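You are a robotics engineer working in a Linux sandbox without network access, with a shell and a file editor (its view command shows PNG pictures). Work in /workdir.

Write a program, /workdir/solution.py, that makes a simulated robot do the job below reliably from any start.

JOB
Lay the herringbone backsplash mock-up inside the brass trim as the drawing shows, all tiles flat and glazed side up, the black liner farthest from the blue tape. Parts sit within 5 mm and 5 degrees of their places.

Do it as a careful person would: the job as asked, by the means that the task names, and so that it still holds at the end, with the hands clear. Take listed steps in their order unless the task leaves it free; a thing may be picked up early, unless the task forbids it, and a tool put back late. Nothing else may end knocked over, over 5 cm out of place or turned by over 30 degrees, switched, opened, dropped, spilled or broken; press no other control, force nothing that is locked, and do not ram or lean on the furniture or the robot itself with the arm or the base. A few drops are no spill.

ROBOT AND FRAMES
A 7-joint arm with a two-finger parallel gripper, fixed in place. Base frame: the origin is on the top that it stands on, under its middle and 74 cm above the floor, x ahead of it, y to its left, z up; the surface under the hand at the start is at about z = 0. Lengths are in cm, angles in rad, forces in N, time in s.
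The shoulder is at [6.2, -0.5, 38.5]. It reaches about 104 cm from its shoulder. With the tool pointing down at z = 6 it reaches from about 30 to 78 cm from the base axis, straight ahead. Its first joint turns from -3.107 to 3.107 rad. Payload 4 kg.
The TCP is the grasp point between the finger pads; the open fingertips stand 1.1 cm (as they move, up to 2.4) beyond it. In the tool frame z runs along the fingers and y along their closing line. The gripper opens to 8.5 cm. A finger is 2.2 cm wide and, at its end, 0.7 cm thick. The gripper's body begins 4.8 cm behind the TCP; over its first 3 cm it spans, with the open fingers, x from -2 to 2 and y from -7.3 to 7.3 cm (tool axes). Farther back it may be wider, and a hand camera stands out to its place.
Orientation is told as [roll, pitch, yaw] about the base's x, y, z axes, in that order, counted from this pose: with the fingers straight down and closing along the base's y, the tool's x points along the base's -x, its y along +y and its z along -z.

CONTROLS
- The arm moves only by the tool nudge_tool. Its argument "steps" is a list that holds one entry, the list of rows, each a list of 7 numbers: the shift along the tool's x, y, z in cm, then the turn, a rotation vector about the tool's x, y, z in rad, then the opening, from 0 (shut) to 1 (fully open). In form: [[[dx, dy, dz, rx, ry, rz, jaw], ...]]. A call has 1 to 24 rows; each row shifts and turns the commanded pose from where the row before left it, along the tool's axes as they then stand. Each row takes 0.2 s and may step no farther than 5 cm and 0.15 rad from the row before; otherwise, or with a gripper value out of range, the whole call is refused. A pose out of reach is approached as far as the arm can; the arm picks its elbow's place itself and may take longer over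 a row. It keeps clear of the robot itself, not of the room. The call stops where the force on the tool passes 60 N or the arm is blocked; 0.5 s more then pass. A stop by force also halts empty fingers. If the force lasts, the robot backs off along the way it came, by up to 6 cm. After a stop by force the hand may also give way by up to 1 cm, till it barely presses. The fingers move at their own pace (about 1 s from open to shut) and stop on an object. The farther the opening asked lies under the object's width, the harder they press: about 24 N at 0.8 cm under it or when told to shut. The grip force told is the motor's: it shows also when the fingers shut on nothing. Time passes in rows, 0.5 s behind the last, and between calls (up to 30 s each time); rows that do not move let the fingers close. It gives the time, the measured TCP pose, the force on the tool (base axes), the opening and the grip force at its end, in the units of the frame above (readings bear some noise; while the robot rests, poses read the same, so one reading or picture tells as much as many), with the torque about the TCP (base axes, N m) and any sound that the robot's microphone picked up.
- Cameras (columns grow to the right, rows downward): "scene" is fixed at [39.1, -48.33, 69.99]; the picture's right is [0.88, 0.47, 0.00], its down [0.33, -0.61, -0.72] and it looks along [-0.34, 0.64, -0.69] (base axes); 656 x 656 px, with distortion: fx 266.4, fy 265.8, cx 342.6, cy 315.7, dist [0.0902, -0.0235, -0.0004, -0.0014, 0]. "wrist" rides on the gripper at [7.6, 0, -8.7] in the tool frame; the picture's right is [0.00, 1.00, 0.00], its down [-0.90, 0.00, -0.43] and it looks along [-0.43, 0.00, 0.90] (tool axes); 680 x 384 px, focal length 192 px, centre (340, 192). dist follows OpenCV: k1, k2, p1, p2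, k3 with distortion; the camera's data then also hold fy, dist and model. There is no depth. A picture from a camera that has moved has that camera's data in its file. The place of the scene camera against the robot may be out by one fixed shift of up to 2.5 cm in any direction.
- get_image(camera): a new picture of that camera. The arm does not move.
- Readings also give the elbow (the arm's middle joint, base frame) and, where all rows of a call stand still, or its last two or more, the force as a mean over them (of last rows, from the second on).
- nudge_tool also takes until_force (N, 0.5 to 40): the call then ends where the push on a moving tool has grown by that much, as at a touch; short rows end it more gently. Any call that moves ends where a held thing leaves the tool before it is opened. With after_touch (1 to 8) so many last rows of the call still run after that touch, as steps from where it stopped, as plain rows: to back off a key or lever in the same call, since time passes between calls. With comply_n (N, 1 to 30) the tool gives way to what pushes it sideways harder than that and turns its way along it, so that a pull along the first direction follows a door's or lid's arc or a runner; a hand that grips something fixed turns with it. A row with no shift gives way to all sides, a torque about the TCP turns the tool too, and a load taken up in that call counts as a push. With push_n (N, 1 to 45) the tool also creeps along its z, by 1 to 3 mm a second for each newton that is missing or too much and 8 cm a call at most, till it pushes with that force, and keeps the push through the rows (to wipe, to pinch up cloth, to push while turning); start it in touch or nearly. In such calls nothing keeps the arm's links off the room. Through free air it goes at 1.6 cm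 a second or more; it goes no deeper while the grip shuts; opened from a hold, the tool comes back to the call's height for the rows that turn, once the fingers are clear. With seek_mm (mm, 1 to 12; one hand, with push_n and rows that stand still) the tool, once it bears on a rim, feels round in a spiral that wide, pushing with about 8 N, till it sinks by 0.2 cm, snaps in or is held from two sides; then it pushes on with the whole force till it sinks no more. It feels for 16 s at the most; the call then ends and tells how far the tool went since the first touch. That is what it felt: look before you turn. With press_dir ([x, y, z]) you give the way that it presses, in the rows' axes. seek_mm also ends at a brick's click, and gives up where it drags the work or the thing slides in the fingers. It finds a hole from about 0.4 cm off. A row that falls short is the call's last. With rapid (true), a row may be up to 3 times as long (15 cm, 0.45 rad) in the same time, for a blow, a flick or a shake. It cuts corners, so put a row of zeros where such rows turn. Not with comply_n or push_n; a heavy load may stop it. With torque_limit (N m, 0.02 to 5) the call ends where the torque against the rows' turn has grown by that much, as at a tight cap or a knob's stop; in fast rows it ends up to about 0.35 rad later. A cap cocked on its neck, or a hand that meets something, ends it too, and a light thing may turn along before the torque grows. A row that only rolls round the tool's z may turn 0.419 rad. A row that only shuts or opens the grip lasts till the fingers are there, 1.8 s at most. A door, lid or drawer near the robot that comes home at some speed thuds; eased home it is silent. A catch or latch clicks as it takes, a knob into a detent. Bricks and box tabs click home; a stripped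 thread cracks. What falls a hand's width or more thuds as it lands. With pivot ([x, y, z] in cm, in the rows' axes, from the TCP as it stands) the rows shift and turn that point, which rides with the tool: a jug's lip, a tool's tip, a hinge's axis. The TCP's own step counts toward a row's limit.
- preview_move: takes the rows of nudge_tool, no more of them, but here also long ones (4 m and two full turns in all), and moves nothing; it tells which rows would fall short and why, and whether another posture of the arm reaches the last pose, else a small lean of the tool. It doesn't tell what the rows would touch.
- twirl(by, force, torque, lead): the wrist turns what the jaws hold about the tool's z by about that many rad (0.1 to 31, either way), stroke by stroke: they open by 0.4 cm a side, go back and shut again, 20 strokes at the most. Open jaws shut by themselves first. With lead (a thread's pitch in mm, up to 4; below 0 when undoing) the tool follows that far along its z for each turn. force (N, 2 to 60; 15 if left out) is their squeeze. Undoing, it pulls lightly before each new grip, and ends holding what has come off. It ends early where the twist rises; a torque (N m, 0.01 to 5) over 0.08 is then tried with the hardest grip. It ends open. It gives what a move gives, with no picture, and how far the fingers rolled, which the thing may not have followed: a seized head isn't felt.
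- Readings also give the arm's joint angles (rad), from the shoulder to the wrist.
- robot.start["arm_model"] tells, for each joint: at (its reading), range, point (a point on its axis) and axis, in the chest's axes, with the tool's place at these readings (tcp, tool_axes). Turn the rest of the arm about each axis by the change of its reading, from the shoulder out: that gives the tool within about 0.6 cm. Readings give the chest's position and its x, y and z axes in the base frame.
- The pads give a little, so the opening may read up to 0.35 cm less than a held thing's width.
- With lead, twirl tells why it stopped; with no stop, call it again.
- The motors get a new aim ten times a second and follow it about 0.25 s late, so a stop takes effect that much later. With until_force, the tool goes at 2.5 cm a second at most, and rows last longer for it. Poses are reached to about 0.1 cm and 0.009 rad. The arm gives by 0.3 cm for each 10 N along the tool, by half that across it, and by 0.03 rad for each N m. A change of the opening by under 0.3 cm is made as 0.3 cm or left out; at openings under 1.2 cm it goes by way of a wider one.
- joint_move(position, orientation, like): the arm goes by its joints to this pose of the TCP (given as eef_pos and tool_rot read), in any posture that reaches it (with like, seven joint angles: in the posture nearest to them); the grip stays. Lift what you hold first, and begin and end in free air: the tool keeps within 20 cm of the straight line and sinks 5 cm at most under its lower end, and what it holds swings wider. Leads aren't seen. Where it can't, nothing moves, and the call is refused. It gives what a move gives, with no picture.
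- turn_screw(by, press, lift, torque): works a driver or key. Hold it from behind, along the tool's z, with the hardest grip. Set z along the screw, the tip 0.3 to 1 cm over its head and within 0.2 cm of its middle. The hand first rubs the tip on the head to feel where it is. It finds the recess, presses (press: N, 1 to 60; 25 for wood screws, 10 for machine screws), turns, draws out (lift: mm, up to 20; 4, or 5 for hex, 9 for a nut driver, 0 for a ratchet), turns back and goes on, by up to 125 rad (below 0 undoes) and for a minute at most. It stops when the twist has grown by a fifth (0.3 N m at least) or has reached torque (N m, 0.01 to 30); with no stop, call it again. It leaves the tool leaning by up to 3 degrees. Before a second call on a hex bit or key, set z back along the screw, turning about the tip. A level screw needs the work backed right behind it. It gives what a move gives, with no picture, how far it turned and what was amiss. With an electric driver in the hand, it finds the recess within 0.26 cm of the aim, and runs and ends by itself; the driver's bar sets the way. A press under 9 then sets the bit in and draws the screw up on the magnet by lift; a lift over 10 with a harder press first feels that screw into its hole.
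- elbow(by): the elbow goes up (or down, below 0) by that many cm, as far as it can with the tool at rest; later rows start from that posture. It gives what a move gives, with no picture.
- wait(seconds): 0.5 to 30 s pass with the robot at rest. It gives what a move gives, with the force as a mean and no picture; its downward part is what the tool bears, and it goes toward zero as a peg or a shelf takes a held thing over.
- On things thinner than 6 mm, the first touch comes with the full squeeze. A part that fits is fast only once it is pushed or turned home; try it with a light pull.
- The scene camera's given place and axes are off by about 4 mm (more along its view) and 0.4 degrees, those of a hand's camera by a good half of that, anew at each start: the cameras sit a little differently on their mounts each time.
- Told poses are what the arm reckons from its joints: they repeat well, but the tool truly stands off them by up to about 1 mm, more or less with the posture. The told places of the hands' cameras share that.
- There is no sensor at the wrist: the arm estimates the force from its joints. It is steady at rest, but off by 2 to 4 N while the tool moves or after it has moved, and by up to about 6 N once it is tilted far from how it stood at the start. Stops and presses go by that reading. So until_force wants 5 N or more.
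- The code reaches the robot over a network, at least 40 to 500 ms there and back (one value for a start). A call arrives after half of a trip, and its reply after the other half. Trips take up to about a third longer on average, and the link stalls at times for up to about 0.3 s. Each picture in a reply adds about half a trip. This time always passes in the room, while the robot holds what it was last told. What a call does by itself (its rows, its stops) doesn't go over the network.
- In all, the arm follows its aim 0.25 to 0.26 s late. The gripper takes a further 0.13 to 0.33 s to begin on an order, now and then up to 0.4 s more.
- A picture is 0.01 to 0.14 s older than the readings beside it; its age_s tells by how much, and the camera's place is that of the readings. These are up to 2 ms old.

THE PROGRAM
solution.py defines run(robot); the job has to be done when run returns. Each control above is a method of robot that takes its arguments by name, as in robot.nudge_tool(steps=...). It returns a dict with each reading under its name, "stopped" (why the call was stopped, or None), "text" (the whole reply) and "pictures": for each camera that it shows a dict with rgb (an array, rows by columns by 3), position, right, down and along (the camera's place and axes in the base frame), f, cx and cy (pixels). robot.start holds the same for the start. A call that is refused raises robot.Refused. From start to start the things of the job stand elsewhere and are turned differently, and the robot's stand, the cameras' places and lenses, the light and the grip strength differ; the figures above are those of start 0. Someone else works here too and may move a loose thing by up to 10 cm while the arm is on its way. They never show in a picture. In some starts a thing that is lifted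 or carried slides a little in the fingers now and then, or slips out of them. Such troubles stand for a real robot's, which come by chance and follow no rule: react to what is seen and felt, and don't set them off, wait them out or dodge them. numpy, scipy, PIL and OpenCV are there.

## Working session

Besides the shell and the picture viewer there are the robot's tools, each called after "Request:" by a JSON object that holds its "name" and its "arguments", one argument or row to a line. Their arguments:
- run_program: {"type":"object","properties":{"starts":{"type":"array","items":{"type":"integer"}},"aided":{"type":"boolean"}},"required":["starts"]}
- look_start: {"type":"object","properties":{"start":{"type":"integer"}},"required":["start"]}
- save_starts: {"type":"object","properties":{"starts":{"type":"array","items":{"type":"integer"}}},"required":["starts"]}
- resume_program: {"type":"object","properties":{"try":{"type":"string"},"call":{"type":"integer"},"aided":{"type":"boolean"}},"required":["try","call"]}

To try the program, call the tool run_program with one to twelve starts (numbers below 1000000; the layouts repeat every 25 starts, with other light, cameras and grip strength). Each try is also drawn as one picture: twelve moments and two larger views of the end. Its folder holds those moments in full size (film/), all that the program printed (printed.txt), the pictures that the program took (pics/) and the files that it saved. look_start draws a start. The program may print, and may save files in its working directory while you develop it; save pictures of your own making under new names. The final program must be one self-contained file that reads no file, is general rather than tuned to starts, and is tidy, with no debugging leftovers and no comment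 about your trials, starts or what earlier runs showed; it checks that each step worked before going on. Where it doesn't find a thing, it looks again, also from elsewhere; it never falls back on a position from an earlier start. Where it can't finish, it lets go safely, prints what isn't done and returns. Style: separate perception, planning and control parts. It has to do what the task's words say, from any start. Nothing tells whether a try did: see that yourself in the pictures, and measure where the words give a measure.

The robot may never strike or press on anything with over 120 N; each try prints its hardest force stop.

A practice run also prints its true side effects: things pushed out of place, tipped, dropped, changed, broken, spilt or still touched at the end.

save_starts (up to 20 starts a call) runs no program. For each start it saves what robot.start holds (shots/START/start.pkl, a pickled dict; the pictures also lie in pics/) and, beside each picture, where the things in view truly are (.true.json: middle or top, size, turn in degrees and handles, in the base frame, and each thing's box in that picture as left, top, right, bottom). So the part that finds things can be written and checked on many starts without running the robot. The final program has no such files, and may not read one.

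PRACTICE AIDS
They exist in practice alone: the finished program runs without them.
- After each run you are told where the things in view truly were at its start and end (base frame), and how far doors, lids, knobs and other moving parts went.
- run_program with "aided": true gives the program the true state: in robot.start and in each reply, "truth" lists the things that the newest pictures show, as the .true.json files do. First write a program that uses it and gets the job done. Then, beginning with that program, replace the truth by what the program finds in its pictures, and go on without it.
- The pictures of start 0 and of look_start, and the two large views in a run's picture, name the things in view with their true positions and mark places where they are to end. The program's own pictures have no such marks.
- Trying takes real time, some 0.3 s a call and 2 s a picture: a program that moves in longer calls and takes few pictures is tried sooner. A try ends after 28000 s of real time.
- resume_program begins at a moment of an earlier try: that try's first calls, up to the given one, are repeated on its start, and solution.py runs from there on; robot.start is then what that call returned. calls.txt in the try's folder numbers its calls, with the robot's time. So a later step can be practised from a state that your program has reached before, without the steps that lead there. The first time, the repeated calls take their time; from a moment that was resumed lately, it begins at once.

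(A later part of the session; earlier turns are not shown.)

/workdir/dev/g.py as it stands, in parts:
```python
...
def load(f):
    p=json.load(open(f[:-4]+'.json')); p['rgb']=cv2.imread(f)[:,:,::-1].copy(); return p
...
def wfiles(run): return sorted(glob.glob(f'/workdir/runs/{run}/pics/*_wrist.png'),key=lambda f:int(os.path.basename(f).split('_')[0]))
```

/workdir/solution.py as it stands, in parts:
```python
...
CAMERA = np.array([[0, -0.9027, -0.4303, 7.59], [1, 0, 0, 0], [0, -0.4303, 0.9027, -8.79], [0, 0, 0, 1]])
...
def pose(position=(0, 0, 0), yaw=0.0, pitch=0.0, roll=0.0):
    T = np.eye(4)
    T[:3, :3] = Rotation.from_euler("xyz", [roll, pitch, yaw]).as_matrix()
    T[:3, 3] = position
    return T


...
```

```bash
cd /workdir/dev && python3 fin.py 044 pic; ls -d /workdir/runs/044* ; cat /workdir/runs/044*/printed.txt; diff /workdir/solution.py /workdir/dev/final_v8.py && echo same
```

```text
044_start801 picks 17 slips 0 []
044_start803 picks 15 slips 0 []
044_start805 picks 15 slips 0 []
044_start807 picks 18 slips 2 [82, 156]
044_start809 picks 15 slips 0 []
044_start811 picks 14 slips 0 []
044_start813 picks 15 slips 0 []
044_start816 picks 14 slips 0 []
044_start820 picks 15 slips 1 [25]
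044_start821 picks 14 slips 0 []
044_start823 picks 16 slips 1 [157]
044_start824 picks 14 slips 0 []
/workdir/runs/044_start801
/workdir/runs/044_start803
/workdir/runs/044_start805
/workdir/runs/044_start807
/workdir/runs/044_start809
/workdir/runs/044_start811
/workdir/runs/044_start813
/workdir/runs/044_start816
/workdir/runs/044_start820
/workdir/runs/044_start821
/workdir/runs/044_start823
/workdir/runs/044_start824
same
```

```bash
cd /workdir/dev && cat fin.py; cat err.py; ls /workdir/runs/ | tail -20
```

```text
# for untraced runs: slips inferred from the sequence of picture poses, and drawing vs finished board
from lib import *
import json,os
def tools(run):
    out=[]
    for f in wfiles(run):
        j=json.load(open(f.replace('.png','.json')));T=pose(j['position']);T[:3,:3]=np.array([j['right'],j['down'],j['along']]).T
        out.append(T@np.linalg.inv(CAMERA))
    return out
ims=[]
for d in sorted(glob.glob('/workdir/runs/'+sys.argv[1]+'*')):
    run=os.path.basename(d);T=tools(run);picks=[];slips=[]
    for i in range(1,len(T)-1):
        if T[i][2,3]<6.5 and np.linalg.norm(T[i][:3,3]-T[i-1][:3,3])<0.25:
            picks.append(i)
            j=i+1
            if T[j][2,3]>13: slips.append(i)
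    print(run,'picks',len(picks),'slips',len(slips),slips)
    if 'pic' in sys.argv:
        P=pics(run);vs=[View(p,8.5) for p in P[:14]];last=[View(p,8.5) for p in P[-4:]]
        first=[v for v in vs if v.tool[2,3]>36 and v is not vs[0]][:6];board=find_board(first);board,mount,_=calibrate(first,board)
        for v in vs+last: v.calibrate(mount)
        a=np.arange(-16,16,0.1);X,Y=np.meshgrid(a,-a[20:-20])
        b=np.nan_to_num(median_colours(last,apply(board,np.stack([X,Y,X*0+1.2],-1)))).clip(0,255).astype(np.uint8)
        for v in vs[6:]:
            f=find_drawing(v)
            if f: break
        dr=v.sample(v.project(apply(f[0],np.stack([X*1.15,Y*1.15-1.5,X*0],-1)))).clip(0,255).astype(np.uint8)
        im=np.hstack([dr,b]);cv2.putText(im,run[-3:],(3,14),0,.5,(255,0,0),2);ims.append(cv2.resize(im,None,fx=.7,fy=.7,interpolation=cv2.INTER_AREA))
if ims: save('a',grid(ims,3))
import numpy as np,sys
# order: 4 green long, 4 white long, 2 green square, 2 white square, liner ; board frame (u along tape, v away from it)
GL=[(7.8,-8.65),(2.6,-3.45),(-2.6,1.75),(-7.8,6.95)];WL=[(10.4,-0.85),(5.2,4.35),(-5.2,-6.05),(-10.4,-0.85)]
GS=[(-10.4,-8.65),(10.4,6.95)];WS=[(0,-8.65),(0,6.95)]
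groups=[GL]*4+[WL]*4+[GS]*2+[WS]*2+[[(0,10.4)]]
for line in sys.stdin:
    if not line.strip(): continue
    s,a,*xy=line.split();a=np.radians(float(a));P=np.array(xy,float).reshape(-1,2)
    v=P@(np.cos(a),np.sin(a));u=P@(-np.sin(a),np.cos(a))
    cu=5*round(u[-1]/5);cv=2+5*round((v[-1]-10.4-2)/5)
    e=[min(np.hypot(ui-cu-g[0],vi-cv-g[1]) for g in G) for ui,vi,G in zip(u,v,groups)]
    print(s,'board',cv,cu,'max err %.2f mean %.2f'%(max(e),np.mean(e)))
042_start722
042_start723
043_start715
043_start718
043_start723
043_start733
043_start747
043_start748
044_start801
044_start803
044_start805
044_start807
044_start809
044_start811
044_start813
044_start816
044_start820
044_start821
044_start823
044_start824
```

View /workdir/dev/view/a.png

```text
The path /workdir/dev/view/a.png does not exist. Please provide a valid path.
```

```bash
cd /workdir/runs/044_start807 && ls; cat calls.txt | head -20; wc -l calls.txt; cd /workdir; python3 -c "import ast;ast.parse(open('solution.py').read());print('ok')"; grep -n "open(\|imread\|pickle\|truth" solution.py | head
```

```text
calls.txt
film
film.png
pics
printed.txt
solution.py
1 1.6 s nudge_tool
2 10.6 s joint_move
3 11.2 s get_image
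4 13.8 s joint_move
5 14.2 s get_image
6 18.2 s joint_move
7 18.7 s get_image
8 21.4 s joint_move
9 21.8 s get_image
10 25.8 s joint_move
11 26.2 s get_image
12 28.8 s joint_move
13 29.3 s get_image
14 35.5 s joint_move
15 36.0 s get_image
16 38.0 s nudge_tool
17 40.7 s joint_move
18 43.6 s joint_move
19 49.9 s joint_move
20 51.8 s joint_move
672 calls.txt
ok
```

```bash
cd /workdir/dev && grep -n "def save" -A4 lib.py; find /workdir -name a.png -mmin -30
```

```text
/workdir/view/a.png
```

View /workdir/view/a.png

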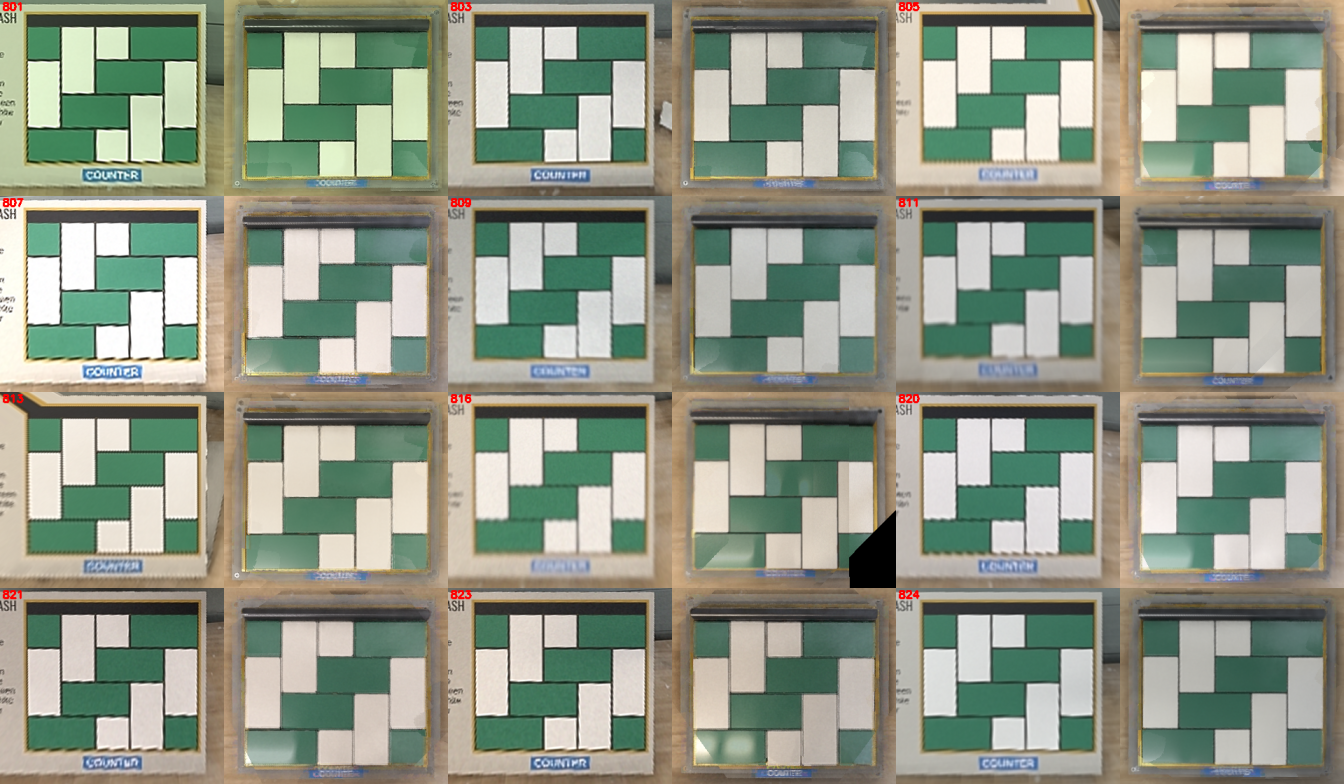

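View /workdir/runs/044_start816/film.png

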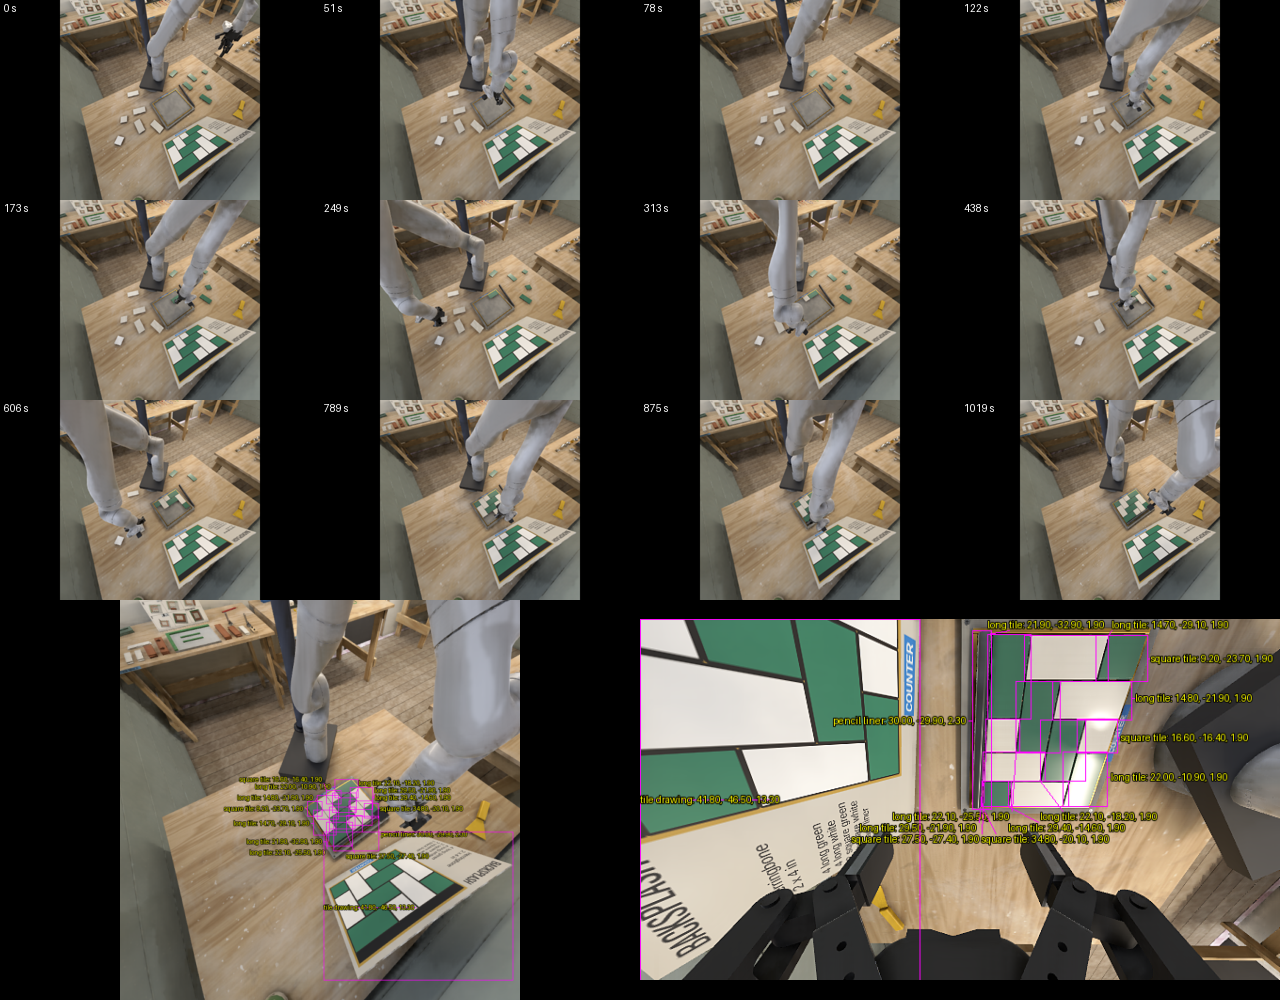

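```bash
cd /workdir/dev && cat > picks.py <<'E'
from lib import *
import json,os
def tools(run):
    out=[]
    for f in wfiles(run):
        j=json.load(open(f.replace('.png','.json')));T=pose(j['position']);T[:3,:3]=np.array([j['right'],j['down'],j['along']]).T
        out.append(T@np.linalg.inv(CAMERA))
    return out
for run in sys.argv[1:]:
    T=tools(run);print(run)
    for i in range(1,len(T)-1):
        if T[i][2,3]<6.5 and np.linalg.norm(T[i][:3,3]-T[i-1][:3,3])<0.25:
            print('  ',i,np.round(T[i][:3,3],1),'->',[tuple(np.round(T[j][:3,3],0).astype(int).tolist()) for j in range(i+1,min(i+4,len(T)))])
E
python3 picks.py 044_start801 044_start807 044_start823 044_start803; grep -n "^def \|^class \|    def " /workdir/solution.py | sed -n 60,160p
```

```text
044_start801
   14 [13.9 70.8  2.4] -> [(29, 11, 6), (29, 11, 4), (29, 9, 11)]
   25 [  9.7 -29.3   2.3] -> [(32, 10, 6), (32, 10, 4), (30, 10, 11)]
   33 [46.7  1.4  2.4] -> [(50, -9, 4), (47, -8, 9), (47, -8, 4)]
   38 [47.2 -8.2  2.4] -> [(26, 16, 6), (26, 15, 5), (25, 19, 12)]
   49 [ 35.4 -15.2   2.4] -> [(24, 21, 6), (24, 21, 4), (23, 19, 11)]
   60 [23.2 46.5  2.4] -> [(24, 28, 6), (24, 28, 5), (23, 27, 11)]
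   68 [39.3 47.3  2.4] -> [(29, 23, 6), (29, 23, 5), (29, 22, 12)]
   76 [ 5.5 43.4  2.4] -> [(34, 18, 6), (34, 18, 5), (34, 16, 12)]
   87 [32.8 58.   2.4] -> [(39, 13, 6), (39, 13, 5), (39, 11, 11)]
   95 [ 27.7 -33.    2.3] -> [(39, 21, 6), (39, 21, 5), (38, 20, 12)]
   106 [21.  -3.7  2.6] -> [(39, -7, 5), (38, -7, 9), (38, -6, 4)]
   111 [38.3 -6.5  2.5] -> [(37, 26, 6), (37, 26, 5), (35, 25, 11)]
   122 [ 25.1 -12.2   2.4] -> [(37, -12, 4), (37, -12, 9), (37, -12, 4)]
   127 [ 36.9 -11.5   2.4] -> [(32, 31, 6), (32, 31, 5), (30, 30, 12)]
   138 [22.4 70.7  2.5] -> [(26, 59, 4), (26, 60, 9), (26, 60, 4)]
   143 [26.5 59.6  2.3] -> [(39, 31, 6), (39, 31, 5), (38, 30, 12)]
   154 [31.9 39.7  3.2] -> [(43, 23, 7), (43, 23, 5), (41, 20, 12)]
044_start807
   14 [34.8 56.6  2.4] -> [(31, 0, 6), (31, 0, 4), (31, -1, 12)]
   25 [ 41.7 -23.3   2.4] -> [(31, 0, 6), (31, 0, 4), (30, 7, 11)]
   41 [ 43.  -46.9   2.4] -> [(31, 6, 6), (31, 6, 5), (29, 9, 12)]
   55 [ 41.5 -10.6   2.4] -> [(29, 11, 6), (29, 11, 4), (29, 9, 12)]
   66 [32.9 38.   2.4] -> [(24, 18, 6), (24, 18, 5), (27, 17, 11)]
   74 [16.2 36.7  2.4] -> [(29, 13, 6), (29, 13, 5), (28, 11, 12)]
   82 [19.4 45.7  2.4] -> [(35, 16, 17), (32, 8, 16), (36, 17, 11)]
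   88 [36.  17.4  4. ] -> [(37, 41, 4), (32, 10, 17), (32, 10, 17)]
   97 [36.9 40.7  2.4] -> [(34, 8, 6), (34, 8, 5), (34, 6, 12)]
   105 [50.4 46.5  2.4] -> [(39, 3, 6), (39, 3, 5), (39, 1, 12)]
   113 [ 18.6 -29.9   2.4] -> [(39, 10, 6), (39, 10, 5), (38, 10, 11)]
   124 [ 19.9 -10.6   2.6] -> [(30, -19, 5), (29, -19, 9), (29, -19, 4)]
   129 [ 29.2 -19.    2.4] -> [(37, 16, 6), (37, 16, 5), (35, 15, 11)]
   140 [  3.9 -22.4   2.5] -> [(9, -33, 5), (9, -33, 9), (9, -33, 4)]
   145 [  8.9 -33.    2.4] -> [(31, 21, 6), (32, 21, 5), (30, 20, 12)]
   156 [19.9 56.8  2.4] -> [(20, 56, 17), (32, 56, 16), (32, 10, 17)]
   166 [20.  57.2  2.4] -> [(39, 21, 6), (39, 21, 5), (38, 20, 11)]
   178 [31.5 29.2  3.2] -> [(43, 13, 7), (43, 13, 5), (41, 10, 11)]
044_start823
   14 [40.1 25.2  2.4] -> [(30, 7, 6), (30, 7, 4), (30, 6, 12)]
   28 [ 32.6 -21.5   2.4] -> [(31, -1, 6), (31, -1, 4), (30, 7, 12)]
   45 [ 42.7 -23.2   2.4] -> [(32, 10, 6), (31, 10, 4), (30, 10, 11)]
   53 [22.8 26.6  2.4] -> [(31, 2, 6), (31, 2, 4), (31, 3, 11)]
   64 [ 41.4 -45.1   2.4] -> [(31, -6, 6), (31, -6, 5), (29, -9, 12)]
   78 [32.6 34.9  2.4] -> [(29, -11, 6), (29, -11, 4), (28, -11, 11)]
   95 [14.2 34.7  2.4] -> [(39, 10, 6), (39, 10, 4), (38, 10, 12)]
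   103 [ 22.2 -51.2   2.4] -> [(37, 5, 6), (37, 5, 5), (35, 5, 11)]
   111 [43.1 38.7  2.4] -> [(34, -3, 6), (34, -3, 5), (34, -2, 11)]
   113 [34.2 -3.   5.3] -> [(34, -2, 11), (34, 7, 11), (34, -10, 6)]
   122 [ 16.5 -19.6   2.5] -> [(26, -27, 4), (26, -26, 9), (26, -26, 4)]
   127 [ 25.9 -26.2   2.4] -> [(32, -11, 6), (32, -11, 5), (30, -10, 11)]
   146 [ 20.3 -43.9   2.3] -> [(39, -1, 6), (39, -1, 5), (32, 0, 11)]
   157 [ 6.8 27.4  2.6] -> [(14, 33, 16), (13, 24, 16), (34, 0, 17)]
   167 [13.7 37.3  2.3] -> [(39, -8, 6), (39, -8, 5), (39, -7, 12)]
   178 [34.4 19.1  3.2] -> [(43, -3, 6), (43, -3, 5), (41, 0, 11)]
044_start803
   14 [ 9.3 45.6  2.4] -> [(29, 11, 6), (29, 11, 4), (27, 14, 12)]
   25 [56.5  0.9  2.4] -> [(31, 10, 6), (31, 10, 4), (30, 10, 12)]
   33 [43.3 -9.2  2.4] -> [(26, 15, 6), (26, 16, 5), (25, 19, 12)]
   41 [ 46.7 -21.8   2.4] -> [(24, 21, 6), (24, 20, 4), (23, 19, 11)]
   52 [23.1 50.6  2.4] -> [(24, 28, 6), (24, 28, 5), (23, 27, 12)]
   60 [45.6 58.4  2.4] -> [(29, 22, 6), (29, 22, 5), (29, 22, 12)]
   68 [ 7.6 60.6  2.4] -> [(34, 18, 6), (34, 18, 5), (34, 17, 12)]
   78 [32.3 66.4  2.4] -> [(39, 11, 6), (39, 11, 5), (39, 11, 12)]
   86 [ 19.  -31.4   2.4] -> [(39, 21, 6), (39, 21, 5), (38, 20, 12)]
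   97 [21.4 -2.   2.6] -> [(37, -4, 5), (36, -3, 9), (36, -4, 4)]
   102 [35.8 -3.6  2.3] -> [(37, 26, 6), (37, 26, 5), (35, 25, 12)]
   113 [ 13.5 -21.5   2.5] -> [(24, -28, 4), (24, -28, 9), (24, -28, 4)]
   118 [ 23.8 -27.7   2.4] -> [(32, 31, 6), (32, 31, 5), (30, 30, 12)]
   126 [19.4 61.6  2.3] -> [(39, 31, 6), (39, 31, 5), (38, 30, 12)]
   137 [34.  41.2  3.3] -> [(43, 23, 7), (43, 23, 5), (41, 20, 11)]
451:def board_likeness(views, board):
453:    def warmth(points):
466:def find_board(views):
475:def calibrate(views, board):
477:    def model(values):
487:def register(view, board, parts):
493:def frame_outlines(view):
509:def sheet_poses(view):
522:def find_drawing(view):
533:def read_pattern(view, sheet):
535:    def look(cell, x, y):
556:def easel_frame(sheet):
560:def easel_points(sheet):
566:def adjoining(part, edge, depth, neighbours):
572:def tile_edges(tile, eye, neighbours):
587:def liner_edges(liner, eye, neighbours):
603:def fit_part(views, part, spread=(0.6, 0.6, 0, 0, 0, 0.08), reaches=(5, 3, 2), neighbours=()):
605:    def edges_of(eye):
614:def board_grey(views, board):
620:def colour_of(views, part, grey):
634:def is_seen(views, part, grey, support, needed):
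639:def find_parts(views, centre, half, grey, is_free):
657:def fit_anyhow(views, part, others):
664:def find_strays(views, part, others, board, grey):
693:class Slot:
701:    def __str__(self):
705:    def takes(self, part):
709:def plan_slots(pattern, side):
712:    def inward(cell):
734:def tool_pose(position, heading, lean=0.0):
739:def backed_off(tool, distance):
743:def twist_of(tool):
748:def reach_left(tool):
755:def in_reach(tool):
759:def upright_posture(tool):
770:def hand_points(opening):
777:def finger_prints(tool, narrow, wide):
785:class World:
788:    def __init__(self, board, sheet, pattern):
798:    def loose(self):
801:    def without(self, part):
806:    def off_board(self, points):
809:    def clearance(self, points):
816:    def floor(self, points, margin=0.1):
825:    def headroom(self, points, margin=0.1):
829:    def overlaps(self, part):
833:    def covering(self, part):
838:    def could_lie(self, part):
846:    def riding_side(self, part):
859:    def misfit(self, slot, part):
864:    def lies_right(self, slot):
869:    def crowds(self, slot):
874:    def lies_near(self, slot, part):
880:    def passed_by(self, slot, gap):
887:    def may_catch(self, slot):
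891:    def admits(self, tool, opening):
897:class Grip:
903:def plan_grip(world, part):
927:def plan_hold(world, part, held, target):
939:def plan_put_down(world, slot, part, held):
951:def plan_descent(world, part, held, place):
970:def plan_rest(world, part, held):
990:class Shove:
997:def plan_shove(world, part, direction, distance, drift=np.zeros(3)):
1007:    def pusher(travel, lowest):
1035:def plan_drag(world, part, way):
1046:def plan_move(world, part, direction, distance, drift=np.zeros(3)):
1052:def plan_correction(world, slot, extra):
1073:def plan_parting(world, slot):
1085:def plan_seating(world, slot):
1096:def plan_freeing(world, part):
1111:def can_be_taken(world, part):
1115:def plan_touch(world, spot):
1121:def plan_turn(world):
1123:    def rides(slot):
1129:def plan_choice(world, slot):
1132:    def effort(part):
1143:def plan_views(world, part, tool):
1157:def stance(tool):
1165:def tool_at(values):
1170:def arc(here, there):
1176:def plan_route(world, start, goal, height, opening, load):
1181:    def room(tool):
1186:    def margin(tools):
1189:    def lift(end, level):
1222:class Unfinished(Exception):
1226:class Setback(Exception):
1230:class Arm:
1234:    def __init__(self, robot):
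1241:    def measured(self):
1245:    def opening(self):
1248:    def grips(self, part):
1251:    def holding_at(self, target):
1255:    def arrived(self, goal):
1266:    def follow(self, poses, step=4.0, opening=None, **options):
1283:    def set_opening(self, opening):
1286:    def swing(self, goal):
1296:    def travel(self, world, goal, opening=None):
1310:    def picture(self):
1314:class Scout:
1317:    def __init__(self, arm):
```

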